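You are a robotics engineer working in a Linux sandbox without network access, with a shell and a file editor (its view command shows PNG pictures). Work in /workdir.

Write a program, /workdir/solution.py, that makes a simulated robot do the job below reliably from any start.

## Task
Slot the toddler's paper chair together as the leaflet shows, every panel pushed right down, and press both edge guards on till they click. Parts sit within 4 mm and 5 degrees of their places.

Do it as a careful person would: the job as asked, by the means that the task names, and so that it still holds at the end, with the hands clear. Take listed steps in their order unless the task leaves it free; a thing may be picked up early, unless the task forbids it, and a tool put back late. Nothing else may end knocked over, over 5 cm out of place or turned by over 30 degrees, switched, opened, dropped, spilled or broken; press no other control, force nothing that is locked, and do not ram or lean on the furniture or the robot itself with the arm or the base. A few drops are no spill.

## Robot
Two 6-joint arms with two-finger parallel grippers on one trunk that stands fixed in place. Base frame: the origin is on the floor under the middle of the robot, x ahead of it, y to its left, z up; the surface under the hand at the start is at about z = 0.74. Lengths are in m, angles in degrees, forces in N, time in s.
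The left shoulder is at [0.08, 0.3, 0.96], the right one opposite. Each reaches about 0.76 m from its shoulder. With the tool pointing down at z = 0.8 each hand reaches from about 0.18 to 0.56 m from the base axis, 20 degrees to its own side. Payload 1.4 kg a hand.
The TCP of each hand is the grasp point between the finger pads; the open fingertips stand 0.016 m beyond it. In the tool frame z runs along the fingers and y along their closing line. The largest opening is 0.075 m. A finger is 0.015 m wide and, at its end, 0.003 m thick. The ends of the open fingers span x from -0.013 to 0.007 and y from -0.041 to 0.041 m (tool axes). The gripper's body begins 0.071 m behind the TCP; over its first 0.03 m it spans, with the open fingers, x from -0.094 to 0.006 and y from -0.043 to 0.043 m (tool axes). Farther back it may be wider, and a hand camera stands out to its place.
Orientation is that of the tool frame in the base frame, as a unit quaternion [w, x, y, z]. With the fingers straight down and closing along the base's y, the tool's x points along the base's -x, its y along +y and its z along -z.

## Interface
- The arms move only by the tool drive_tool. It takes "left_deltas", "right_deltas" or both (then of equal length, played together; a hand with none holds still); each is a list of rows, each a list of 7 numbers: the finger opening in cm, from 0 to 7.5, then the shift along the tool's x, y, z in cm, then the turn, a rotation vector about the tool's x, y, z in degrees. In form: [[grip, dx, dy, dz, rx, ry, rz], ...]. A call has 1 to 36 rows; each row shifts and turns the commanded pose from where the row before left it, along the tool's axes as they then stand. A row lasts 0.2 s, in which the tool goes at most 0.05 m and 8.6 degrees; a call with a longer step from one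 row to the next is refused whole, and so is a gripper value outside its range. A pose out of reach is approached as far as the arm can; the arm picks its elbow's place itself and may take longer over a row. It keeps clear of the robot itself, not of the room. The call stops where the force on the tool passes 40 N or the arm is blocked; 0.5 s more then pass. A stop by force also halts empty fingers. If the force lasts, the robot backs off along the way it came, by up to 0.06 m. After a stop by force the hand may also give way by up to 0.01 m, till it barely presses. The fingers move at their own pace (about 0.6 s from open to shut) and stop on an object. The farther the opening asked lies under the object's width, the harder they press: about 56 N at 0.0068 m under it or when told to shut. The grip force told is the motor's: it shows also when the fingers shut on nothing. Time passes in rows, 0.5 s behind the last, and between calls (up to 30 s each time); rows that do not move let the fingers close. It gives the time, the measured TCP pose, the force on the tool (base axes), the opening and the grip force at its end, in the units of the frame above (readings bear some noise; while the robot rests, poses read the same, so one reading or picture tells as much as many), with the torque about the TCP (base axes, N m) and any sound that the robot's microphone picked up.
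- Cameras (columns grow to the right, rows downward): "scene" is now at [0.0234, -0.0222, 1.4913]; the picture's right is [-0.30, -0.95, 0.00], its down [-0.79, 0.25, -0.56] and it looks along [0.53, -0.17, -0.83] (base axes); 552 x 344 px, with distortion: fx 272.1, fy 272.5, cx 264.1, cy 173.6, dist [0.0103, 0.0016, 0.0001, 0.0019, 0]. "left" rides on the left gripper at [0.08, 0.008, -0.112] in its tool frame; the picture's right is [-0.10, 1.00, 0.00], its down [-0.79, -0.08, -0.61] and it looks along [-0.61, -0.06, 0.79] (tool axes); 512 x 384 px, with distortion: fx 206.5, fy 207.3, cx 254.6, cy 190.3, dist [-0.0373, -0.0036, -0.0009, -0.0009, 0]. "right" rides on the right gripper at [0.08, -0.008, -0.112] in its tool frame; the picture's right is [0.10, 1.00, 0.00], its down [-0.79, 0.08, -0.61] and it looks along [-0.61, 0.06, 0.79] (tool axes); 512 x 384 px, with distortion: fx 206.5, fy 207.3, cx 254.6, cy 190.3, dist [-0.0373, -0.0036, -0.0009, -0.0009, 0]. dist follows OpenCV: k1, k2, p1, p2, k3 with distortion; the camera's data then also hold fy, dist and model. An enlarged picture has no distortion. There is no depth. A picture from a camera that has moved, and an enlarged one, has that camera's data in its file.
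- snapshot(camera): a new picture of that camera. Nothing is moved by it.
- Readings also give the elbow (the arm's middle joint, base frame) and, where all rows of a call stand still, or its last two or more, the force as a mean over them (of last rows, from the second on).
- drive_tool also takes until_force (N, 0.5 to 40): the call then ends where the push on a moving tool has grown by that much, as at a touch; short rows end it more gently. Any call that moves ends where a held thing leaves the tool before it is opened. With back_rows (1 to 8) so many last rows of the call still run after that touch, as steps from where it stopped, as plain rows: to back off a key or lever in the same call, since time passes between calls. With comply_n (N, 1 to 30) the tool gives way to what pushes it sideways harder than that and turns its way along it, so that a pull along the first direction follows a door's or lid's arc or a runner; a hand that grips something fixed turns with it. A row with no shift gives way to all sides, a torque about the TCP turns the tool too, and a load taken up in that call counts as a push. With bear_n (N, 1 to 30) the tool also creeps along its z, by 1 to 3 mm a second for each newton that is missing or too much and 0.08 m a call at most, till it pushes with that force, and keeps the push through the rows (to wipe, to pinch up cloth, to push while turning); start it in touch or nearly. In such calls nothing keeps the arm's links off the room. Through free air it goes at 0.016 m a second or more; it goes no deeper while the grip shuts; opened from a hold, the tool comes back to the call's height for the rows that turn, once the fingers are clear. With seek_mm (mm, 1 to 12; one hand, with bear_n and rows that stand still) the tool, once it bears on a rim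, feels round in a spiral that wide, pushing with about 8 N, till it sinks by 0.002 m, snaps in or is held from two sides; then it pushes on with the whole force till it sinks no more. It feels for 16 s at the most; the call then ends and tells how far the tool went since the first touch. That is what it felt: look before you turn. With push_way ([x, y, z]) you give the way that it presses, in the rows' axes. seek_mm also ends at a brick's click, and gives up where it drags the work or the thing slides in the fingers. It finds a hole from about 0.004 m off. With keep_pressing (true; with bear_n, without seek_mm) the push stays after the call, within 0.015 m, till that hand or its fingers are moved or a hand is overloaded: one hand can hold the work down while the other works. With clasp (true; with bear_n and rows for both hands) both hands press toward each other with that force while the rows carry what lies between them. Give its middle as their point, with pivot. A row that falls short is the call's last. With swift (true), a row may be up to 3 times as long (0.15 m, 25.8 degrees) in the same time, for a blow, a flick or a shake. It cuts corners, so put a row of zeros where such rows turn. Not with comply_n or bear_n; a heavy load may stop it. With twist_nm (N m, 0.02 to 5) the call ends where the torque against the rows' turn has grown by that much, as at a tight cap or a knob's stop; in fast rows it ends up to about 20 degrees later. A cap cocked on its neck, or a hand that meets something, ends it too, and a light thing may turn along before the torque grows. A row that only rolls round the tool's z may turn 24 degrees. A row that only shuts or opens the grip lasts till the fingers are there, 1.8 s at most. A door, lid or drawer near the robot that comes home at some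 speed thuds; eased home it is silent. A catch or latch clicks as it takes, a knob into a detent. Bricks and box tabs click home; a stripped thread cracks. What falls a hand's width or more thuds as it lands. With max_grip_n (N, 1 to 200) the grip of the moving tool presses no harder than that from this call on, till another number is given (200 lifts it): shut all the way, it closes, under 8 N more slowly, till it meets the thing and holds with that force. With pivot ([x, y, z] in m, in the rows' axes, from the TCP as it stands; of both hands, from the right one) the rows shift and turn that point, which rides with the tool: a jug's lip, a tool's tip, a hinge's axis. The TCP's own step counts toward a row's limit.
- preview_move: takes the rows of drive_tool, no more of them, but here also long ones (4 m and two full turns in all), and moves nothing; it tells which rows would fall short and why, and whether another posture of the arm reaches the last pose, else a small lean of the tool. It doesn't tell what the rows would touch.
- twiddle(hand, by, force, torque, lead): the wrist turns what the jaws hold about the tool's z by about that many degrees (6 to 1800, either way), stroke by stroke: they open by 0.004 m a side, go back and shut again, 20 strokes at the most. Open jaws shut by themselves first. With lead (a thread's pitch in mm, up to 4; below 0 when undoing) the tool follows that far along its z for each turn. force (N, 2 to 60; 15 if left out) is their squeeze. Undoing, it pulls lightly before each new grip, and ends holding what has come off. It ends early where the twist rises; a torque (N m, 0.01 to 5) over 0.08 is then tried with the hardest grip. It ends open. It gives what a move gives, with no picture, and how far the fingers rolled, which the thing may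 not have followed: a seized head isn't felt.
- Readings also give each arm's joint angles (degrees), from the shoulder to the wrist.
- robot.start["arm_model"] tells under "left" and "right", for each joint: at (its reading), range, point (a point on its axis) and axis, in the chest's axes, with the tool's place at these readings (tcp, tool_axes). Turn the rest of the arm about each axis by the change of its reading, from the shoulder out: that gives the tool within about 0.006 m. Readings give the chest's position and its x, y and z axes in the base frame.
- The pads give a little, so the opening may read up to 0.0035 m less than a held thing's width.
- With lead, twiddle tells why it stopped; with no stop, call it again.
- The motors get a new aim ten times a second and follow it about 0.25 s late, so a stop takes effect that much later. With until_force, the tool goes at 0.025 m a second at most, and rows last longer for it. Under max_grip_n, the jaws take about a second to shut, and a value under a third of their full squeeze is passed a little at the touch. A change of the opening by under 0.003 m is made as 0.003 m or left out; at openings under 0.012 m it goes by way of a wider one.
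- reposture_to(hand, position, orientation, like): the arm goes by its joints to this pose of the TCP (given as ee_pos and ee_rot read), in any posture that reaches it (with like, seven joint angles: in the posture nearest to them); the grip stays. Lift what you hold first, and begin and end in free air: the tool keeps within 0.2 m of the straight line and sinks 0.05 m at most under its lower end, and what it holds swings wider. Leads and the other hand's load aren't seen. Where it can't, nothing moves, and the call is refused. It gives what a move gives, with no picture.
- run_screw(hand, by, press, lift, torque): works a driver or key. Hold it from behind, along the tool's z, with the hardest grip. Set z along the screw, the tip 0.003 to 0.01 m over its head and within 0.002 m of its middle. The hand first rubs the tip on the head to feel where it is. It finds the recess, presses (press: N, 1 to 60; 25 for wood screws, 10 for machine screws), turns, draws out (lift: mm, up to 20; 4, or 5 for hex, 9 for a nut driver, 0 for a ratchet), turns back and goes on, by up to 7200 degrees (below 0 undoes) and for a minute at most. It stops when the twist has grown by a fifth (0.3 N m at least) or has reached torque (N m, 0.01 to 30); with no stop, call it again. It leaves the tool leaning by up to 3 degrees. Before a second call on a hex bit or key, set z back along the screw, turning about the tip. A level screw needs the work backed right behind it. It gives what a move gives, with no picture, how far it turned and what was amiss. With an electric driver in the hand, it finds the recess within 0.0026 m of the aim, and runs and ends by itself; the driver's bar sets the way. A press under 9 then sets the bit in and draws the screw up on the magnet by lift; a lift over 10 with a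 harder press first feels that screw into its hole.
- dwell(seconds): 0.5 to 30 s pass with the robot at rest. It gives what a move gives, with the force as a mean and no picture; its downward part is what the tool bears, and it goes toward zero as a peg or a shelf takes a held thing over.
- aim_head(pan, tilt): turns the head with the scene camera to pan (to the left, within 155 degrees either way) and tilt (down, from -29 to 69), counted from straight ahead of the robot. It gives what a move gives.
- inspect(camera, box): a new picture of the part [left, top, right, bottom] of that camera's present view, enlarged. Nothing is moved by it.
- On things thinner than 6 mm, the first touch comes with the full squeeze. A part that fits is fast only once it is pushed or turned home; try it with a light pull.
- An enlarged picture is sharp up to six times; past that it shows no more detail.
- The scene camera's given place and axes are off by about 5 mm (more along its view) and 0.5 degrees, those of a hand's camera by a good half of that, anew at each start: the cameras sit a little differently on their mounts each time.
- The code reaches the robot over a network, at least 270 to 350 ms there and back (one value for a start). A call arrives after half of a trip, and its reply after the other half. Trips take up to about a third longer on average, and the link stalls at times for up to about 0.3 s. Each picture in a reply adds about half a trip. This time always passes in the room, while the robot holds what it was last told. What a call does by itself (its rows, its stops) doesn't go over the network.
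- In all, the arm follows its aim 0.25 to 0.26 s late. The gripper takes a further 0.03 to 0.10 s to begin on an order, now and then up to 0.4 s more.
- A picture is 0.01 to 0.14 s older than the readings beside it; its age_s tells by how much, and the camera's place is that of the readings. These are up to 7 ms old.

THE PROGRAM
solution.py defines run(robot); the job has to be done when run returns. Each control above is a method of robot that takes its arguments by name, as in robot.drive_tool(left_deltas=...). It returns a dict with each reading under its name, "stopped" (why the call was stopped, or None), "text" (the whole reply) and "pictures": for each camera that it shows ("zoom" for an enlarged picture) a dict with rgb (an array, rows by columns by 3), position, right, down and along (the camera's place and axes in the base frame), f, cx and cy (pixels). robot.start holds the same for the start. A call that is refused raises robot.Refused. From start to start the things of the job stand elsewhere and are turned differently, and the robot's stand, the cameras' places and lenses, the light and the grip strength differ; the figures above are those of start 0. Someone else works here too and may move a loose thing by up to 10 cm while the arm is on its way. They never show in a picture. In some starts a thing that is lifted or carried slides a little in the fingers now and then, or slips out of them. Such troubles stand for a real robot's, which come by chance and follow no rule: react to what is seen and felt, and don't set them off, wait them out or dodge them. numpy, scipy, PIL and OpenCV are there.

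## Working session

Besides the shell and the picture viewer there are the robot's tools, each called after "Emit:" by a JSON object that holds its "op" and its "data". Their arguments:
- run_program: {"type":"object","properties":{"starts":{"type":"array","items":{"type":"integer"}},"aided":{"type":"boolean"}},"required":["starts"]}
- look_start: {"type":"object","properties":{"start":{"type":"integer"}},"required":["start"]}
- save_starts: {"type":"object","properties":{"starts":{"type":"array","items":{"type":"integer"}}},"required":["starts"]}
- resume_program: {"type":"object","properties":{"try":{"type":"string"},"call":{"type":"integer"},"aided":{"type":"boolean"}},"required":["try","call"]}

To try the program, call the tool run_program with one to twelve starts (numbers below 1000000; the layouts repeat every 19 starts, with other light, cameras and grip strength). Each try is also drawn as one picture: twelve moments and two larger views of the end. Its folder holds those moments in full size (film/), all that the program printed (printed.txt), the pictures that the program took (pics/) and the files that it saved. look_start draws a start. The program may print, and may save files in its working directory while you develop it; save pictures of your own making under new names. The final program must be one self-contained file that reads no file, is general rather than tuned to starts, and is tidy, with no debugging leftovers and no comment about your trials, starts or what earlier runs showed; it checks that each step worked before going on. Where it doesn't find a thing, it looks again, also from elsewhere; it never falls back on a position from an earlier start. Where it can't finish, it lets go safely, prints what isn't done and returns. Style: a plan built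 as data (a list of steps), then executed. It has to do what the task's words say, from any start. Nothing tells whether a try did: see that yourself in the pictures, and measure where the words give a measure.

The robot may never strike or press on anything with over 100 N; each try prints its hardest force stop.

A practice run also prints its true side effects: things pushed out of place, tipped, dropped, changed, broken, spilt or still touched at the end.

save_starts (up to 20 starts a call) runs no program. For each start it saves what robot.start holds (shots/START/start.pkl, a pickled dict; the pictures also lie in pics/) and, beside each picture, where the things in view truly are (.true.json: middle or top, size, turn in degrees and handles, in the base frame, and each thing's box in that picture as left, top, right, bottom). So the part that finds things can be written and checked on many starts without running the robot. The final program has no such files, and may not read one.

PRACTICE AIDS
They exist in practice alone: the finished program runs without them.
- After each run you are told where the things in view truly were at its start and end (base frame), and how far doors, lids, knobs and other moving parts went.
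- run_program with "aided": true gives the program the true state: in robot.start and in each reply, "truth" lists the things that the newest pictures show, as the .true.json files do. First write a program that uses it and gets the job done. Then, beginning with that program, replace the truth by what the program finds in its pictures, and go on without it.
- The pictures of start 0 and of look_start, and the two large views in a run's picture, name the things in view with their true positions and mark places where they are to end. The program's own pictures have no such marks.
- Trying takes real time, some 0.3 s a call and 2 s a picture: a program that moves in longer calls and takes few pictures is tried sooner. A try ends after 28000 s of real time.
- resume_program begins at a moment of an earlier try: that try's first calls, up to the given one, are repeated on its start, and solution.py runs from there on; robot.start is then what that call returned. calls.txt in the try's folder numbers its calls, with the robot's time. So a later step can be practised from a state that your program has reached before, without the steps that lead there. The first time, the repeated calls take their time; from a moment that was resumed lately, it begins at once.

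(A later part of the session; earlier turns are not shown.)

```bash
cd /workdir/dev; cat src/20_shapes.py src/30_vision.py
```

```text
# ---------------------------------------------------------------- shapes (given in mm)

class Shape:
    """Solid boxes, and short pieces of the edges that a camera may see."""

    def __init__(self, boxes, edges=(), piece=9.0, skin=4.0):
        self.skin = skin * MM  # how deep within the boxes an edge may lie
        self.boxes = np.array(boxes, float).reshape(-1, 3, 2).transpose(0, 2, 1) * MM
        self.hull = np.array([self.boxes[:, 0].min(0), self.boxes[:, 1].max(0)])
        self.corners = np.array(list(itertools.product(*self.hull.T)))
        random, sizes = np.random.default_rng(0), self.boxes[:, 1] - self.boxes[:, 0]
        which = random.choice(len(sizes), 48, p=sizes.prod(1) / sizes.prod(1).sum())
        self.inside = self.boxes[which, 0] + sizes[which] * random.uniform(0.1, 0.9, (48, 3))
        lines = [np.linspace(a, b, int((b - a) / 0.018) + 2) for a, b in self.hull.T + [2 * MM, -2 * MM]]
        self.balls = np.array([(*p, 2 * MM) for p in itertools.product(*lines)
                               if any(v in (line[0], line[-1]) for v, line in zip(p, lines))])
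        pieces = []
        for a, b, face1, face2 in edges:
            count = max(1, round(np.linalg.norm(b - a) / piece))
            pieces += [(a + (b - a) * (k + 0.5) / count, 0.42 * (b - a) / count, face1, face2) for k in range(count)]
        pieces = np.array(pieces, float).reshape(-1, 4, 3)
        self.middle, self.half, self.faces = pieces[:, 0] * MM, pieces[:, 1] * MM, pieces[:, 2:]
        self.at_end = (abs(self.middle[:, 0]) > self.hull[1, 0] - 4 * MM) & (abs(unit(self.half)[:, 0]) < 0.8)


def slotted(x0, x1, z, slots=()):
    """The corners of a level rim; each slot is (middle, width, height of its end)."""
    rim = [(x0, z)]
    for x, width, end in slots:
        rim += [(x - width / 2, z), (x - width / 2, end), (x + width / 2, end), (x + width / 2, z)]
    return rim + [(x1, z)]


def board(top, bottom, middle=0.0, axes=(X, Y, Z), thick=6.0, chamfer=3.0, rims=None):
    """Boxes and edges of a board cut along two rims; rims limits its edges to a range of heights."""
    along, across, up = axes
    boxes, edges, outline = [], [], []
    cuts = sorted({x for x, _ in top + bottom})
    for a, b in zip(cuts, cuts[1:]):
        low, high = ([z for x, z in rim if x <= a][-1] for rim in (bottom, top))
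        ends = [along * a + across * (middle - thick / 2) + up * low, along * b + across * (middle + thick / 2) + up * high]
        boxes.append(np.sort(ends, axis=0).T)
    corners = np.array(top + bottom[::-1], float)
    for before, corner, after in zip(np.roll(corners, 1, 0), corners, np.roll(corners, -1, 0)):
        into, out = unit(corner - before), unit(after - corner)
        convex = into[0] * out[1] < into[1] * out[0]
        outline += [corner - chamfer * into, corner + chamfer * out] if convex and chamfer else [corner]
    points = np.array(outline) @ [along, up] + across * middle
    ways = unit(np.roll(outline, -1, 0) - outline)
    normals = np.c_[-ways[:, 1], ways[:, 0]] @ [along, up]
    side = across * thick / 2
    for k, (a, b) in enumerate(zip(points, np.roll(points, -1, 0))):
        if rims and max(a @ up, b @ up) > rims:
            continue
        edges.append((a - side, a + side, normals[k - 1], normals[k]))
        if np.linalg.norm(b - a) > 4.5:
            edges += [(a + s * side, b + s * side, normals[k], s * across) for s in (-1, 1)]
    return boxes, edges


def block(x, y, z):
    return board(slotted(*x, z[1]), slotted(*x, z[0]), sum(y) / 2, thick=y[1] - y[0], chamfer=0)


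def joined(*pieces, **options):
    return Shape([b for boxes, _ in pieces for b in boxes], [e for _, edges in pieces for e in edges], **options)


SEAT, SEAT_TOP = 154.0, 160.0
SIDE_Y = 120.0
BAR_X = (-108.5, 41.5)
RIB_Y = (-60.0, 0.0, 60.0)
CHANNEL_X = (-108.5, -58.5, -8.5, 41.5)
SLAT_X = (83.5, 105.5, 127.5)
SLAT_FOOT = (186.0, 240.0, 294.0)
POST_TOP = 344.0
PLATE = 9.0


def frame_shape():
    notch = SEAT - 25
    top = slotted(-148.5, 69.5, SEAT, [(-129.5, 8, notch), (BAR_X[0], 8, SEAT - 45), (-83.5, 16, notch),
                                       (-33.5, 16, notch), (16.5, 16, notch), (BAR_X[1], 8, SEAT - 45),
                                       (62.5, 8, notch)])
    for x0, x1, z, x, foot in zip((69.5, 92.5, 114.5), (92.5, 114.5, 148.5), (214, 268, POST_TOP), SLAT_X, SLAT_FOOT):
        top += slotted(x0, x1, z, [(x, 8, foot)])
    sides = [board(top, slotted(-148.5, 148.5, 0), y) for y in (-SIDE_Y, SIDE_Y)]
    back = board(slotted(-117, 117, BACK_TOP), slotted(-117, 117, 0), BACK_X, (Y, X, Z), chamfer=0)
    return joined(*sides, back)


def channel_shape():
    foot = slotted(-146, 146, -26.5, [(x, 8, -4.5) for x in range(-120, 121, 60)])
    legs = [board(slotted(-146, 146, 26.5), foot, y, rims=20) for y in (-21, 21)]
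    top = block((-146, 146), (-24, 24), (20.5, 26.5))
    upper = [e for e in top[1] if min(e[0][2], e[1][2]) > 26]
    ends = [(np.array([x, y, -23.5]), np.array([x, y, 26.5]), np.sign(x) * X, np.sign(abs(y) - 21) * np.sign(y) * Y)
            for x in (-146, 146) for y in (-24, -18, 18, 24)]
    return joined(*legs, (top[0], upper + ends))


def guard_shape():
    profile = board(slotted(-6.3, 6.3, 8.3), slotted(-6.3, 6.3, -8.3, [(0, 7.2, 4.3)]), 0, (Y, X, Z), 35.6, 0)
    return joined(profile, piece=4.0, skin=0.1)


BACK_X, BACK_TOP = 143.5, 260.0
FRAME = frame_shape()
BAR = joined(board(slotted(-146, 146, 45, [(x, 8, 10) for x in RIB_Y]),
                   slotted(-146, 146, -45, [(x, 8, 0) for x in (-SIDE_Y, SIDE_Y)])))
RIB = joined(board(slotted(-108, 108, 35, [(-96, 8, 10), (-50, 16, 10), (0, 16, 10), (50, 16, 10), (96, 8, 10)]),
                   slotted(-108, 108, -35, [(x, 8, 0) for x in (-75, 75)])))
SLAT = joined(board(slotted(-146, 146, 26), slotted(-146, 146, -26, [(x, 8, -10) for x in (-SIDE_Y, SIDE_Y)])))
CHANNEL = channel_shape()
GUARD = guard_shape()
STAND = joined(block((-155, 155), (-140, 140), (0, PLATE)),
               *(block((x - 8, x + 8), (max(y - 13, -135), min(y + 13, 135)), (PLATE, 25))
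                 for x in (-12, 84) for y in range(-136, 137, 34)))


class Body:
    """A thing at a pose; on is the body that it is slotted into, or the hand that holds it."""

    def __init__(self, name, shape, T, colour="brown", on=None):
        self.name, self.shape, self.T, self.colour, self.on = name, shape, T, colour, on

    def corners(self):
        return apply(self.T, self.shape.corners)


# ---------------------------------------------------------------- fitting outlines to pictures

DIRECTIONS = 12
COLOURS = {  # log red / green, log green / blue, and how far each may be off
    "brown": (0.17, 0.28, 0.11, 0.14), "red": (0.58, 0.62, 0.22, 0.3), "yellow": (0.2, 1.0, 0.18, 0.35),
    "green": (-0.5, 0.37, 0.2, 0.2), "grey": (0.0, -0.03, 0.07, 0.1), "table": (-0.12, 0.07, 0.08, 0.1)}


def camera_pose(picture):
    axes = np.array([picture["right"], picture["down"], picture["along"]]).T
    return pose(Rotation.from_matrix(axes).as_matrix(), picture["position"])


class View:
    """An undistorted picture, its camera's pose and the bodies that may hide something in it."""

    def __init__(self, picture, T, covers=()):
        self.T, self.covers = T, list(covers)
        self.f, self.centre = picture["f"], np.array([picture["cx"], picture["cy"]])
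        self.rgb = picture["rgb"]
        if "dist" in picture:
            lens = np.array([[self.f, 0, picture["cx"]], [0, picture["fy"], picture["cy"]], [0, 0, 1]])
            even = lens.copy()
            even[1, 1] = self.f
            self.rgb = cv2.undistort(self.rgb, lens, np.array(picture["dist"]), None, even)
        self.size = np.array(self.rgb.shape[1::-1])
        self.tones = cv2.GaussianBlur(np.log(self.rgb.astype(np.float32) + 12), (0, 0), 0.8)
        self.maps = {}

    def project(self, points):
        local = (points - self.T[:3, 3]) @ self.T[:3, :3]
        return self.f * local[..., :2] / np.maximum(local[..., 2:], 0.01) + self.centre

    def rays(self, pixels):
        return np.c_[(np.reshape(pixels, (-1, 2)) - self.centre) / self.f, np.ones(np.size(pixels) // 2)] @ self.T[:3, :3].T

    def on_level(self, pixels, z):
        rays = self.rays(pixels)
        return self.T[:3, 3] + rays * (z - self.T[2, 3]) / rays[:, 2:]

    def box_round(self, points, most):
        """The part of the picture that shows these points, enlarged at most so many times."""
        pixels = self.project(points)
        half = self.size / 2 * np.clip(((np.ptp(pixels, axis=0) + 12) / self.size).max(), 1 / most, 1)
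        middle = ((pixels.max(0) + pixels.min(0)) / 2).clip(half, self.size - half)
        return np.r_[middle - half, middle + half].astype(int).tolist()

    def holds(self, pixels, margin=3):
        return ((pixels > margin) & (pixels < self.size - 1 - margin)).all(-1)

    def colour_map(self, colour):
        if colour not in self.maps:
            warm, pale, warm_off, pale_off = COLOURS[colour]
            r, g, b = cv2.split(self.tones)
            self.maps[colour] = np.exp(-0.5 * (((r - g - warm) / warm_off) ** 2 + ((g - b - pale) / pale_off) ** 2) ** 2)
        return self.maps[colour]

    def blank(self, colour, bodies, z):
        """Takes out of a colour's map what the bodies cover of a level."""
        pixels = np.argwhere(self.colour_map(colour) > 0.02)[:, ::-1]
        columns, rows = pixels[hidden(self.on_level(pixels, z), self.T[:3, 3], bodies)].T
        self.maps[colour][rows, columns] = 0

    def at(self, layer, points):
        pixels = np.clip(self.project(points) + 0.5, 0, self.size - 1).astype(int)
        return layer[pixels[..., 1], pixels[..., 0]]

    def colour_at(self, colour, points):
        return self.at(self.colour_map(colour), points)

    def edge_maps(self, blur):
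        """For each direction, how strongly the picture shows an edge that runs that way."""
        if 0 not in self.maps:
            gx, gy = (cv2.Sobel(self.tones, cv2.CV_32F, *d, scale=1 / 8) for d in ((1, 0), (0, 1)))
            layers = []
            for angle in np.arange(DIRECTIONS) * np.pi / DIRECTIONS:
                c, s = np.cos(angle), np.sin(angle)
                line = cv2.warpAffine(np.outer(np.arange(9) == 4, np.ones(9)).astype(np.float32),
                                      cv2.getRotationMatrix2D((4, 4), -angle / DEG, 1), (9, 9))
                step = cv2.filter2D(cv2.addWeighted(gy, c, gx, -s, 0), -1, line / line.sum())
                step = np.sqrt(cv2.transform(step * step, np.ones((1, 3))))
                layers.append(step * step / (step * step + 0.04 ** 2))
            layers = np.array(layers)
            self.maps[0] = layers - 0.7 * layers.mean(0)
        if blur not in self.maps:
            self.maps[blur] = np.array([np.pad(cv2.GaussianBlur(m, (0, 0), blur)[1:-1, 1:-1], 1) for m in self.maps[0]])
        return self.maps[blur]

    def profiles(self, pixels, halves, reach):
        """Edge strength across each piece of edge, in half pixels from -reach to reach."""
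        normals = unit(halves) @ [[0, 1], [-1, 0]]
        steps = np.arange(-reach - 1.5, reach + 1.6, 0.5)
        grid = (pixels[:, None, None] + normals[:, None, None] * steps[:, None, None]
                + halves[:, None, None] * np.linspace(-1, 1, 7)[:, None])
        grid = grid.reshape(len(pixels), -1, 2).astype(np.float32)
        strips = cv2.remap(self.tones, grid, None, cv2.INTER_LINEAR, borderMode=cv2.BORDER_REPLICATE)
        strips = strips.reshape(len(pixels), len(steps), 7, 3)
        tone = np.concatenate([strips.mean(2), 1.5 * strips[..., 0].std(2)[..., None]], axis=2)
        return normals, np.linalg.norm(tone[:, 4:] - tone[:, :-4], axis=2) / 2


class Freedom:
    """Bodies and cameras that may have moved together, about a pivot pose, by about sigma."""

    def __init__(self, members, pivot, sigma):
        self.members, self.pivot, self.sigma = list(members), pose(turn_of(pivot), pivot[:3, 3]), sigma
        self.gone, self.home = np.zeros(6), self.pivot

    def move_to(self, pivot):
        self.move(twist(self.pivot, pivot))
        self.gone = twist(self.home, self.pivot)

    def move(self, step):
        motion = moved(self.pivot, step) @ inverse(self.pivot)
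        for member in self.members:
            member.T = motion @ member.T
        self.pivot = moved(self.pivot, step)
        self.gone += step

    def sign(self, body, view):
        return (body in self.members) - (view in self.members)


def hidden(points, eye, bodies):
    """Which points have a box of one of the bodies between them and the eye."""
    result = np.zeros(len(points), bool)

    def crosses(start, ray, length, boxes):
        near, far = np.full((len(start), len(boxes)), body.shape.skin), length[:, None]
        for k in range(3):
            a, b = ((boxes[:, end, k] - start[:, k, None]) / ray[:, k, None] for end in (0, 1))
            near, far = np.maximum(near, np.minimum(a, b)), np.minimum(far, np.maximum(a, b))
        return (near < far).any(1)

    for body in dict.fromkeys(bodies):
        local = inverse(body.T)
        start = apply(local, points)
        ray = apply(local, eye) - start
        length = np.linalg.norm(ray, axis=1)
        ray = ray / length[:, None] + 1e-9
        near = np.flatnonzero(~result & crosses(start, ray, length, body.shape.hull[None]))
        result[near] = crosses(start[near], ray[near], length[near], body.shape.boxes + [[0.2 * MM], [-0.2 * MM]])
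    return result


def seen_edges(view, body, bodies, margin=3):
    """Indices of the body's pieces of edge that the view should show."""
    shape, eye = body.shape, view.T[:3, 3]
    points = apply(body.T, shape.middle)
    pixels = view.project(points)
    toward = unit(apply(inverse(body.T), eye) - shape.middle)
    facing = (shape.faces * toward[:, None]).sum(2).max(1) > 0.02
    ahead = (points - eye) @ view.T[:3, 2] > 0.03
    long = np.linalg.norm(view.project(apply(body.T, shape.middle + shape.half)) - pixels, axis=1) > 0.7
    index = np.flatnonzero(facing & ahead & long & view.holds(pixels, margin))
    return index[~hidden(points[index], eye, list(bodies) + view.covers)]


def edge_score(view, points, angles, blur):
    """Mean edge strength under candidate sets of points (candidates, points, 3)."""
    pixels = np.clip(view.project(points) + 0.5, 0, view.size - 1).astype(int)
    layer = np.round(angles * DIRECTIONS / np.pi).astype(int) % DIRECTIONS
    return view.edge_maps(blur)[layer, pixels[..., 1], pixels[..., 0]].mean(-1)


def search(freedom, views, bodies, others=(), tries=1500):
    """Moves one freedom to where its edges best meet those of the pictures, within about 3 sigma."""
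    random = np.random.default_rng(0)
    groups = []
    for view in views:
        parts = [(freedom.sign(b, view), b, seen_edges(view, b, [*bodies, *others]))
                 for b in bodies if freedom.sign(b, view)]
        if sum(len(index) for *_, index in parts) < 12:
            continue
        points = np.vstack([apply(b.T, b.shape.middle[index]) for _, b, index in parts])
        tips = np.vstack([apply(b.T, (b.shape.middle + b.shape.half)[index]) for _, b, index in parts])
        way = view.project(tips) - view.project(points)
        angles = np.arctan2(way[:, 1], way[:, 0]) % np.pi
        alike = np.cos(2 * (angles[:, None] - angles[None, ::4])) > 0.8
        rarity = 1 / np.sqrt(1 + alike.sum(1))
        pick = random.choice(len(points), min(220, len(points)), replace=False, p=rarity / rarity.sum())
        groups.append((view, parts[0][0], apply(inverse(freedom.pivot), points[pick]), angles[pick]))
    if not groups:
        return

    def score(steps, blur):
        turns = Rotation.from_rotvec(steps[:, 3:]).as_matrix()
        total = -0.004 * (((steps + freedom.gone) / freedom.sigma) ** 2).sum(1)
        for view, sign, points, angles in groups:
            if sign > 0:
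                points = points @ turns.transpose(0, 2, 1) + steps[:, None, :3]
            else:
                points = (points - steps[:, None, :3]) @ turns
            total += edge_score(view, apply(freedom.pivot, points), angles, blur) * min(1, len(angles) / 120)
        return total

    steps = random.normal(size=(tries, 6)) * freedom.sigma - freedom.gone
    steps[0] = 0
    for blur, keep, scatter in ((4, 60, 0.4), (4, 40, 0.25), (2, 25, 0.15), (2, 15, 0.08), (1, 8, 0.04)):
        best = steps[np.argsort(-score(steps, blur))[:keep]]
        children = best[random.integers(keep, size=tries // 3)]
        mixed = (best[random.integers(keep, size=len(children))] - best[random.integers(keep, size=len(children))])
        steps = np.vstack([best, children + random.normal(size=children.shape) * freedom.sigma * scatter * 0.5
                           + mixed * random.random((len(children), 1)) * 0.6])
    freedom.move(steps[score(steps, 1).argmax()])


def refine(freedoms, views, bodies, others=(), reaches=(5, 4, 3, 2, 2, 2)):
    """Least squares on the nearest edges. Returns the freedoms' covariances."""
    sigma = np.concatenate([f.sigma for f in freedoms])
    everything = [*bodies, *others]
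    for k, reach in enumerate(reaches):
        if k in (0, 3):
            seen = [(view, body, seen_edges(view, body, everything)) for view in views for body in bodies
                    if any(f.sign(body, view) for f in freedoms)]
        normal = np.diag(sigma ** -2.0)
        right = -np.concatenate([f.gone for f in freedoms]) / sigma ** 2
        for view, body, index in seen:
            if not len(index):
                continue
            points, normals, offsets, weights = edge_offsets(view, body, index, reach)
            local = (points - view.T[:3, 3]) @ view.T[:3, :3]
            slope = np.c_[normals, -(normals * local[:, :2]).sum(1) / local[:, 2]] * view.f / local[:, 2:]
            slope = slope @ view.T[:3, :3].T
            rows = np.hstack([f.sign(body, view) * np.hstack([slope @ f.pivot[:3, :3], np.cross(
                points - f.pivot[:3, 3], slope) @ f.pivot[:3, :3]]) for f in freedoms])
            weights = weights / (1 + (offsets / (0.35 * reach)) ** 2) / 1.2 ** 2
            normal += rows.T @ (rows * weights[:, None])
            right += rows.T @ (offsets * weights)
        step = np.linalg.solve(normal, right)
        for k, freedom in enumerate(freedoms):
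            freedom.move(step[6 * k:6 * k + 6])
    return np.sqrt(np.diag(np.linalg.inv(normal))).reshape(-1, 6)


def edge_offsets(view, body, index, reach):
    """For pieces of edge: where they are, their normals in the picture, how far off the picture's edge is, its weight."""
    points = apply(body.T, body.shape.middle[index])
    pixels = view.project(points)
    halves = view.project(apply(body.T, (body.shape.middle + body.shape.half)[index])) - pixels
    normals, strength = view.profiles(pixels, halves, reach)
    before, here, after = strength[:, :-2], strength[:, 1:-1], strength[:, 2:]
    steps = np.arange(-reach, reach + 0.1, 0.5)
    clear = here ** 2 / (here ** 2 + 0.04 ** 2) * ((here > before) & (here >= after) & (here > 0.015))
    rows, best = np.arange(len(index)), (clear * np.sqrt(here) * np.exp(-(steps / reach) ** 2)).argmax(1)
    before, here, after = before[rows, best], here[rows, best], after[rows, best]
    offsets = steps[best] + 0.25 * (after - before) / np.maximum(2 * here - before - after, 1e-6) * (clear[rows, best] > 0)
    return points, normals, offsets, clear[rows, best]


def agreement(views, bodies, others, ends_only=False):
    """The share of the bodies' visible edges that the pictures show in their place, and their number."""
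    hits = []
    for view, body in itertools.product(views, bodies):
        index = seen_edges(view, body, [body, *(b for b in others if b is not body)])
        index = index[body.shape.at_end[index]] if ends_only else index
        if len(index):
            _, _, offsets, weights = edge_offsets(view, body, index, 3)
            hits += list((abs(offsets) < 1.1) & (weights > 0.25))
    return (np.mean(hits) if hits else 0.0), len(hits)


def match(freedom, views, bodies, others, widths, enough):
    """Fits one freedom, searching ever more widely till enough of the edges agree. Returns their share.

    A wider search has to do clearly better to be believed.
    """
    best, sigma = None, freedom.sigma
    for width in widths:
        freedom.move_to(freedom.home)
        freedom.sigma = sigma * width
        if width >= 1:
            search(freedom, views, bodies, others, int(1500 * width))
        refine([freedom], views, bodies, others, (3, 2, 2))
        share, count = agreement(views, bodies, [*bodies, *others])
        if best is None or share > best[0] + 0.05 + 3 / max(count, 1):
            best = share, freedom.pivot, freedom.sigma
        if best[0] >= enough:
            break
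    freedom.move_to(best[1])
    freedom.sigma = best[2]
    return best[0]


def slide(view, body, others, most=0.015, step=0.5 * MM):
    """Moves a painted board along its length to where its ends and notches best bound the paint in a picture."""
    (low, high), boxes, eye = body.shape.hull, body.shape.boxes, view.T[:3, 3]
    face = np.sign(apply(inverse(body.T), eye)[1]) * high[1]
    grid = np.array([(x, face, z) for z in np.arange(low[2] + 3 * MM, high[2] - 2 * MM, 2 * MM)
                     for x in np.arange(low[0] - most, high[0] + most, step)])
    inside = ((grid[:, None] >= boxes[:, 0]) & (grid[:, None] <= boxes[:, 1]))[..., ::2].all(2).any(1)
    points = apply(body.T, grid)
    shown = view.holds(view.project(points)) & ~hidden(points, eye, [b for b in others if b is not body] + view.covers)
    if (shown & inside).any():
        hues = np.diff(view.at(view.tones, points))
        unlike = np.linalg.norm(hues - np.median(hues[shown & inside], axis=0), axis=1)
        votes = np.clip((0.24 - unlike) / 0.1, -1, 1) * shown
        count = int(most / step)
        best = max(range(-count, count + 1), key=lambda k: np.roll(inside, k) @ votes - 0.03 * k * k)
        body.T = body.T @ shift(X * best * step)


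def sweep(view, bodies, xs, ys, yaws, others=(), plain=None, roll=0.0):
    """Yields distinct poses on a level grid for the first body, with the rest riding on it, the likeliest first.

    They are clear of the others; plain gives points on the body that should all look equally bright.
    """
    home = [b.T for b in bodies]
    rides = [pose(X * roll) @ inverse(home[0]) @ T for T in home]
    places = np.array(list(itertools.product(xs, ys, [home[0][2, 3]])))
    middle = places.mean(0)
    random, scores = np.random.default_rng(0), []
    for yaw in yaws:
        for body, ride in zip(bodies, rides):
            body.T = pose(Z * yaw, middle) @ ride
        seen = [(b, seen_edges(view, b, bodies, margin=-1000)) for b in bodies]
        points = np.vstack([apply(b.T, b.shape.middle[index]) for b, index in seen])
        way = view.project(np.vstack([apply(b.T, (b.shape.middle + b.shape.half)[index]) for b, index in seen]))
        way -= view.project(points)
        pick = random.permutation(len(points))[:160]
        offsets = (places - middle)[:, None]
        colour = np.mean([view.colour_at(b.colour, apply(b.T, b.shape.inside[:max(8, 48 // len(bodies))]) + offsets).mean(1)
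                          for b in bodies], axis=0)
        score, likely = 0.3 * colour, colour > 0.5 * colour.max()
        score[likely] += edge_score(view, points[pick] + offsets[likely], np.arctan2(*way[pick].T[::-1]), 2)
        if plain is not None:
            score[likely] -= view.at(view.tones[..., 1], apply(bodies[0].T, plain) + offsets[likely]).std(1)
        scores.append(score)
    for body, T in zip(bodies, home):
        body.T = T
    found = []
    for k in np.argsort(-np.ravel(scores))[:4000]:
        T = pose(Z * yaws[k // len(places)], places[k % len(places)])
        inside = apply(T @ rides[0], bodies[0].shape.inside)[None]
        distinct = all((abs(twist(T, other)[[0, 1, 5]]) > [0.06, 0.018, 0.15]).any() for other in found)
        if distinct and clearance(inside, np.zeros(inside.shape[1]), others)[0] > 0:
            found.append(T)
            yield T @ rides[0]
```

```bash
cd /workdir/dev; cat src/50_hand.py src/90_run.py
```

```text
# ---------------------------------------------------------------- hands

PARKED = np.array([-65.0, 10, 85, 70, 90, 0]) * DEG
STIFFNESS = np.array([80.0, 80, 80, 10, 10, 10])  # N m per radian
ROW_SHIFT, ROW_TURN = 0.046, 8.0 * DEG


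class Trouble(Exception):
    """A step did not go as it should."""


class Unclear(Trouble):
    """The pictures do not show what they should."""


class Offsets:
    """Learns from pictures how the true joints and tool differ from their readings."""

    TOOL = spread(3, 0.4)

    def __init__(self, arm):
        self.arm, self.seen = arm, []
        self.postures, self.weights, self.tool = np.zeros((0, 6)), np.zeros((0, 6)), np.eye(4)

    def likeness(self, q, ages):
        apart = ((q[:, None] - self.postures) ** 2).sum(2)
        return DEG ** 2 * (2.0 ** 2 + 0.7 ** 2 * np.exp(-apart / 1.5) + 0.25 ** 2 * np.exp(-apart / 0.3 - ages / 2))

    def joints(self, q):
        q = np.atleast_2d(q)
        return self.likeness(q, np.arange(len(self.postures))[::-1]) @ self.weights

    def true(self, q):
        """True tool poses and joint places at joint readings."""
        T, joints = self.arm.forward(q + self.joints(q))
        return T @ self.tool, joints

    def reading(self, T):
        """The joint readings at which the tool truly has these poses, and the room left to the limits."""
        true, room = self.arm.solve(T @ inverse(self.tool))
        q = true - self.joints(true - self.joints(true))
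        return q, np.minimum(room, self.arm.solve(self.arm.forward(q)[0])[1])

    def doubt(self, T):
        """From 0 to 1: how unlike all postures seen so far the one for this pose is."""
        return np.linalg.norm(self.postures - self.reading(T)[0], axis=1).min(initial=1.2) / 1.2

    def learn(self, q, T, sigma):
        self.seen = self.seen[-39:] + [(q, T, sigma, self.arm.slopes(q))]
        postures, poses, sigmas, slopes = (np.array(column) for column in zip(*self.seen))
        count = len(postures)
        self.postures, self.weights, self.tool = postures, np.zeros((count, 6)), np.eye(4)
        alike = self.likeness(postures, abs(np.arange(count)[:, None] - np.arange(count)))
        rows = slopes.reshape(-1, 6)
        gram = (rows @ rows.T * np.kron(alike, np.ones((6, 6))) + np.kron(np.ones((count, count)), np.diag(self.TOOL ** 2)))
        noise, pull = np.hypot(sigmas, spread(0.3, 0.08)).ravel() ** 2, np.zeros((count, 6))
        for _ in range(3):
            guess = self.arm.forward(postures + alike @ self.weights)[0] @ self.tool
            left = np.ravel([twist(A, B) for A, B in zip(guess, poses)]) - noise * pull.ravel()
            pull += np.linalg.solve(gram + np.diag(noise), left).reshape(count, 6)
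            self.weights = np.einsum("nij,ni->nj", slopes, pull)
            self.tool = moved(np.eye(4), self.TOOL ** 2 * pull.sum(0))


class Hand:
    """An arm with its gripper and camera; hold is the pose of its load in the tool."""

    def __init__(self, cell, side):
        self.cell, self.side, self.arm = cell, side, Arm(cell.reading, side)
        self.offsets, self.random = Offsets(self.arm), np.random.default_rng(0)
        self.command, self.opening = self.read(), min(0.075, self.tells("opening"))
        self.load, self.hold, self.width, self.last_grip, self.watching = None, None, 0.0, None, None
        picture = cell.reading["pictures"][side]
        self.camera = View(picture, inverse(self.command) @ camera_pose(picture))

    def tells(self, name):
        return self.cell.reading[f"{self.side}_{name}"]

    def read(self):
        w, *v = self.tells("ee_rot")
        return pose(Rotation.from_quat([*v, w]).as_matrix(), self.tells("ee_pos"))

    def joints(self):
        return self.arm.solve(self.read())[0][0]

    def where(self):
        return self.offsets.true(self.joints())[0][0]

    def take(self, part, hold):
        self.load, self.hold, self.width, part.on = part, hold, float(self.tells("opening")), self
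        part.T = self.where() @ hold

    def bodies(self, q=None):
        """Gripper, camera and links at these joint readings, or where they are now."""
        q = self.joints() if q is None else q
        T = self.offsets.true(q)[0][0]
        return [Body("hand", hand_shape(self.tells("opening")), T), Body("camera", CAMERA_BOOM, T),
                *self.arm.link_bodies(q + self.offsets.joints(q))]

    def bodies_at(self, *poses):
        return [body for q in self.offsets.reading(np.array(poses))[0] for body in self.bodies(q)]

    # ------------------------------------------------------------ moving

    def rows(self, postures):
        """Rows that lead the command through these joint readings, none of them too long."""
        rows = []
        for T in self.arm.forward(postures)[0]:
            for count in range(int(max(np.linalg.norm(twist(self.command, T).reshape(2, 3), axis=1)
                                       / [0.049, 8.5 * DEG])) + 1, 0, -1):
                step = twist(self.command, T) / count
                self.command = moved(self.command, step)
                rows.append([self.opening * 100, *(step[:3] * 100).tolist(), *(step[3:] / DEG).tolist()])
        return rows

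    def play(self, postures, **options):
        """Moves through joint readings. Returns why the move was stopped, if it was."""
        start, rows, self.watching = self.command, self.rows(postures), None
        for first in range(0, len(rows), 36):
            reply = self.cell.call("drive_tool", **{self.side + "_deltas": rows[first:first + 36]}, **options)
            if "row's line" in (reply["stopped"] or ""):
                way = twist(start, self.command)
                self.command = moved(start, way * (twist(start, self.read())[:3] @ way[:3] / max(way[:3] @ way[:3], 1e-9)).clip(0, 1))
                return reply["stopped"]
            if reply["stopped"] or "now the measured" in reply["text"] or "out of reach" in reply["text"]:
                self.command = self.read()
                return reply["stopped"] or "out of reach"
        return None

    def aim(self):
        return self.arm.solve(self.command)[0][0]

    def grip(self, opening, **options):
        self.opening = float(opening)
        self.play(self.aim(), **options)
        return self.tells("opening")

    def straight(self, T, speed=0.1, onward=False, **options):
        """Takes the tool along a line to a true pose; onward keeps the lead that the command has over it."""
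        lead = (self.aim() - self.joints()) * onward
        start = self.offsets.true(self.aim() - lead)[0][0]
        way = twist(start, T)
        count = int(max(np.linalg.norm(way[:3]) / speed * 5, np.linalg.norm(way[3:]) / ROW_TURN * 1.5)) + 1
        postures, room = self.offsets.reading(np.array([moved(start, way * k / count) for k in range(1, count + 1)]))
        if room.min() < -1:
            raise Trouble(f"the {self.side} arm cannot reach there")
        return self.play(postures + lead, **options)

    def leaning(self, q, force):
        """The command at which the joints' springs push the tool with a force."""
        true = q + self.offsets.joints(q)[0]
        return q + self.arm.slopes(true)[:3].T @ (force @ self.arm.forward(true)[0][0, :3, :3]) / STIFFNESS

    def push(self, force):
        """Pushes for a moment on something that holds the tool up."""
        way = np.linspace(self.aim(), self.leaning(self.joints(), force), 30)
        way = way[np.cumprod(self.arm.solve(self.arm.forward(way)[0])[1] > -1) > 0]
        way = np.linspace(way[0], way[-1], max(4, int(self.row_marks(way)[-1]) + 2))
        self.play(np.vstack([way[1:], way[::-1], way[0]]))

    def rise(self, height, **options):
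        """Withdraws upward, slanting toward the chair's front as far as the arm's reach demands."""
        ways = [share * height * (Z - slant * self.cell.frame.T[:3, 0]) for share in (1, 0.6, 0.3) for slant in (0, 0.5, 1.2)]
        rooms = self.offsets.reading(np.array([shift(way) @ self.where() for way in ways]))[1]
        self.withdraw(ways[rooms.clip(None, 1).argmax()], **options)

    def withdraw(self, way, **options):
        """Shifts the tool till the readings show it, however hard the command pressed it against something."""
        goal = shift(way) @ self.where()
        for _ in range(3):
            if self.straight(goal, **options):
                return
            if (goal - self.where())[:3, 3] @ unit(way) < 0.012:
                return self.take_up_lag()
            self.command = self.read()

    def take_up_lag(self):
        """In free air the command cannot be far from the readings, whatever it was taken to be."""
        lag = twist(self.command, self.read())
        self.command = moved(self.command, lag * np.clip(np.linalg.norm(lag * [1, 1, 1, 0.2, 0.2, 0.2]) / 0.012, 0.1, 1))

    def settle(self, T, within=1.0 * MM):
        """Makes up for the joints' friction till the readings put the tool at a true pose."""
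        goal = self.offsets.reading(T)[0][0]
        for _ in range(4):
            off = twist(self.where(), T)
            if np.linalg.norm(off * [1, 1, 0.5, 0.1, 0.1, 0.1]) < within:
                break
            self.play(self.aim() + goal - self.joints())

    def row_marks(self, postures):
        """How many rows it takes to each of these closely spaced joint readings."""
        T = self.arm.forward(postures)[0]
        turns = Rotation.from_matrix(T[:-1, :3, :3].transpose(0, 2, 1) @ T[1:, :3, :3]).magnitude()
        rows = np.max([np.linalg.norm(np.diff(T[:, :3, 3], axis=0), axis=1) / ROW_SHIFT, turns / ROW_TURN,
                       abs(np.diff(postures, axis=0)).max(1) / (10 * DEG)], axis=0)
        return np.r_[0, np.cumsum(rows)]

    def paced(self, corners):
        """Joint readings along a path, one per row, slow at its ends."""
        fine = np.vstack([np.linspace(a, b, 40) for a, b in zip(corners, corners[1:])])
        gone = self.row_marks(fine)
        steps = np.r_[0.5, np.ones(int(gone[-1])), 0.5]
        marks = np.cumsum(steps) * gone[-1] / steps.sum()
        return np.array([np.interp(marks, gone, joint) for joint in fine.T]).T

    def travel(self, goal, opening=None):
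        """Goes round everything to joint readings or to a true pose."""
        if goal.ndim == 2:
            (goal,), (room,) = self.offsets.reading(goal)
            if room < -1:
                raise Trouble(f"the {self.side} arm cannot reach there")
        self.opening = self.opening if opening is None else opening
        self.take_up_lag()
        stopped = self.play(self.paced(self.route(self.aim(), goal)))
        if stopped:
            raise Trouble(f"the {self.side} arm was stopped on its way: {stopped}")
        self.take_up_lag()

    def parked(self):
        return abs(self.aim() - PARKED).max() < 0.1

    def park(self):
        if not self.parked():
            self.travel(PARKED)

    # ------------------------------------------------------------ keeping clear

    def room(self, q, obstacles, balls):
        """How far links, and balls that ride on the tool, keep from the obstacles at these joint readings."""
        T, joints = self.offsets.true(q)
        links, radii = self.arm.link_balls(joints)
        riding = carried(T, balls)
        own = np.linalg.norm(riding[:, ::3, None] - links[:, None, :7], axis=3) - balls[::3, 3, None] - radii[:7]
        ahead = ((joints[:, 3] - joints[:, 0]) * unit(joints[:, 0] - self.arm.base)).sum(1)
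        return np.min([clearance(riding, balls[:, 3], obstacles), clearance(links, radii, obstacles),
                       own.min((1, 2)) + 0.01, ahead - 0.07], axis=0)

    def ease(self, *stations, slack=0):
        """For candidate tool poses at several stations, each given with an opening and its obstacles:
        the least room to limits (degrees) and obstacles (mm, plus slack). The fingertips may come closer."""
        least = np.full(len(stations[0][0]), 12.0)
        for poses, opening, obstacles in stations:
            q, room = self.offsets.reading(poses)
            least, balls = np.minimum(least, room), hand_balls(opening)
            balls[balls[:, 2] > -0.03, 3] -= 10 * MM
            hopeful = np.flatnonzero(least > -3)
            for some in np.array_split(hopeful, len(hopeful) // 100 + 1) if len(hopeful) else ():
                least[some] = np.minimum(least[some], self.room(q[some], obstacles, balls) / MM + slack)
        return least

    def route(self, start, goal):
        """Corners of a short, low and clear path between two joint readings."""
        obstacles = self.cell.obstacles(self)
        balls = hand_balls(max(self.opening, self.tells("opening")))
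        if self.load:
            riding = self.load.shape.balls
            balls = np.vstack([balls, np.c_[apply(self.hold, riding[:, :3]), riding[:, 3]]])
        ends = np.array([start, goal])
        at_ends = self.room(ends, obstacles, balls) - 2 * MM

        def reached(a, b):
            """The last clear posture on the way from a to b."""
            q = np.linspace(a, b, int(np.linalg.norm((b - a) * [1, 1, 1, 0.7, 0.6, 0.4]) / 0.04) + 2)
            needed = (at_ends + 0.03 * np.linalg.norm(q[:, None] - ends, axis=2)).min(1).clip(None, 0.03)
            for first in range(0, len(q), 10):
                blocked = self.room(q[first:first + 10], obstacles, balls) < needed[first:first + 10]
                if blocked.any():
                    return q[max(0, first + blocked.argmax() - 1)]
            return b

        def clear(path):
            return all(reached(a, b) is b for a, b in zip(path, path[1:]))

        if clear([start, goal]):
            return [start, goal]
        return shortened(self.arm, explore(self.arm, start, goal, reached, self.random), clear)


def explore(arm, start, goal, reached, random):
    """A clear path, found by two trees that grow toward each other."""
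    def grow(tree, toward):
        path = min(tree, key=lambda p: np.linalg.norm(p[-1] - toward))
        end = reached(path[-1], toward)
        if end is toward or np.linalg.norm(end - path[-1]) > 0.05:
            path = path + [end]
            tree.append(path)
        return path

    trees, level = [[[start]], [[goal]]], arm.forward([start, goal])[0][:, 2, 3].max()
    for turn in range(600):
        targets = start + (goal - start) * random.uniform(-0.1, 1.1) + random.normal(size=(30, 6)) * min(0.7, 0.15 + turn / 150)
        targets = targets.clip(*arm.span)
        heights = arm.forward(targets)[0][:, 2, 3] - level
        near = grow(trees[turn % 2], targets[abs(heights - random.uniform(0, 0.04 + 0.002 * turn)).argmin()])
        far = grow(trees[1 - turn % 2], near[-1])
        if far[-1] is near[-1]:
            return (near + far[-2::-1])[::-1 if turn % 2 else 1]
    raise Trouble(f"the {arm.side} arm finds no clear way")


def shortened(arm, path, clear):
    """A path with stretches of it replaced by shorter and lower ones that are clear, too."""
    random = np.random.default_rng(0)

    def cost(corners):
        q = np.vstack([np.linspace(a, b, 8) for a, b in zip(corners, corners[1:])])
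        steps = np.diff(np.c_[arm.forward(q)[0][:, :3, 3] * [1, 1, 2], 0.1 * q], axis=0)
        return np.linalg.norm(steps, axis=1).sum() + 0.01 * len(corners)

    for _ in range(150):
        marks = np.sort(random.uniform(-0.5, len(path) - 0.5, 2)).clip(0, len(path) - 1)
        a, b = np.array([np.interp(marks, range(len(path)), joint) for joint in np.transpose(path)]).T
        aside = random.normal(size=(random.integers(2), 6)) * random.uniform(0, 0.25) * np.linalg.norm(b - a)
        stretch = [a, *((a + b) / 2 + aside).clip(*arm.span), b]
        trial = path[:int(np.ceil(marks[0]))] + stretch + path[int(marks[1]) + 1:]
        if cost(trial) < cost(path) and clear(stretch):
            path = trial
    return path


# ---------------------------------------------------------------- the plan

def still_there(cell, step):
    """Whether the scene camera shows the part of a step in its place; the seat hides bars and ribs."""
    part = cell.placed(step.part, step.place)
    if not part or part.shape in (BAR, RIB):
        return bool(part)
    probe, others = Body(part.name, part.shape, part.T), [body for body in cell.things if body is not part]
    share = match(Freedom([probe], probe.T, spread([1, 1, 2], 0.6)), [cell.head_view(part.corners())], [probe], others, (0.3, 1), 0.8)
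    print("   checked", step.part, round(share, 2), (twist(part.T, probe.T) * [1e3, 1e3, 1e3, 57, 57, 57]).round(1))
    if share < 0.45 and part.shape is GUARD:
        part.on = None
    return share > 0.45 and height_off(cell, probe, step.place) < 3.2 * MM


def check_chair(cell, *_):
    """With the hands clear, looks every part over, and sees to one that is not in its place any more."""
    for hand in cell.hands:
        hand.park()
    cell.survey()
    for step in PLAN[1:-1]:
        if not still_there(cell, step):
            step.do(cell, step.part, step.place)
            step_back(cell)


Step = collections.namedtuple("Step", "part do place")
TRIES = 5
PLAN = [
    Step("frame", bring_frame_near, None),
    Step("rear bar", slot_in, in_chair(BAR_X[1], 0, 109, 90)),
    Step("front bar", slot_in, in_chair(BAR_X[0], 0, 109, 90)),
    Step("right rib", slot_in, in_chair(-33.5, RIB_Y[0], 119)),
    Step("middle rib", slot_in, in_chair(-33.5, RIB_Y[1], 119)),
    Step("left rib", slot_in, in_chair(-33.5, RIB_Y[2], 119)),
    *(Step("channel", slot_in, in_chair(x, 0, 133.5, 90)) for x in CHANNEL_X),
    *(Step(f"{colour} slat", slot_slat, in_chair(x, 0, foot + 10, -90))
      for colour, x, foot in zip(("green", "yellow", "red"), SLAT_X, SLAT_FOOT)),
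    *(Step("guard", put_guard_on, in_chair(131.5, y, 340.5)) for y in (-SIDE_Y, SIDE_Y)),
    Step("whole chair", check_chair, None),
]


def shed(cell, hand):
    """Lowers and lets go a part that slipped and was caught again in some unknown way."""
    poses = np.array([raised(hand.where(), -depth) for depth in np.arange(0, 0.2, 0.01)])
    free = np.cumprod(hand.ease((poses, 0.075, cell.obstacles(hand))) > 10).sum()
    hand.straight(poses[max(0, free - 2)], until_force=8)
    hand.grip(0.075)


def step_back(cell):
    """Takes the hands out of the way: upward, but backward from astride a slat."""
    for hand in cell.hands:
        if not hand.load and not hand.opening and hand.tells("opening") > 3 * MM and hand.grip(0) > 3 * MM:
            shed(cell, hand)
        if not hand.parked() and hand.watching is None:
            with contextlib.suppress(Trouble):
                if abs(hand.where()[2, 1]) > 0.7 and not hand.load:
                    hand.withdraw(-0.05 * hand.where()[:3, 2], until_force=20)
                else:
                    hand.rise(0.06, until_force=20)
    first, second = sorted(cell.hands, key=lambda hand: hand.watching is None)
    with contextlib.suppress(Trouble):
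        first.park()
    second.park()
    first.park()


def set_aside(cell, hand):
    """Puts what a hand still holds down on a free part of the table."""
    part = hand.load
    places = np.array([pose(Z * yaw * DEG, [x, y, 0]) @ pose(rest[:3, :3]) for rest in (RESTS[0], part.T) for x, y, yaw in itertools.product(
        np.arange(0.26, 0.6, 0.04), np.arange(-0.6, 0.6, 0.04), range(0, 360, 30))])
    places[:, 2, 3] = TABLE_TOP + 0.015 - carried(places, part.shape.corners)[..., 2].min(1)
    obstacles, poses = cell.fixtures(part), places @ inverse(hand.hold)
    ease = np.minimum(hand.ease((poses, hand.width + 0.012, obstacles)),
                      clearance(carried(places, part.shape.balls), part.shape.balls[:, 3], obstacles) / MM)
    if ease.max() < 0:
        raise Trouble(f"no free place is found for the {part.name}")
    hand.travel(raised(poses[ease.argmax()], 0.02))
    hand.straight(raised(poses[ease.argmax()], -0.015), until_force=8)
    let_go(hand, None)


def carry_out(cell, step):
    """Does a step; after a trouble, steps back, finds everything anew and tries again."""
    for attempt in range(TRIES):
        try:
            if attempt:
                step_back(cell)
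                cell.survey()
            step.do(cell, step.part, step.place)
            return True
        except (Trouble, ValueError) as trouble:
            print(f"{step.part}: {trouble}")
    return False


def give_up(cell, steps):
    for hand in cell.hands:
        with contextlib.suppress(Trouble, ValueError):
            step_back(cell)
            if hand.load:
                set_aside(cell, hand)
                step_back(cell)
    print("Not done:", ", ".join(step.part for step in steps))


def run(robot):
    cell = Cell(robot)
    cell.open_view()
    for index, step in enumerate(PLAN):
        if not carry_out(cell, step):
            return give_up(cell, PLAN[index:])
    print("The chair is slotted together and both guards have clicked on.")
```

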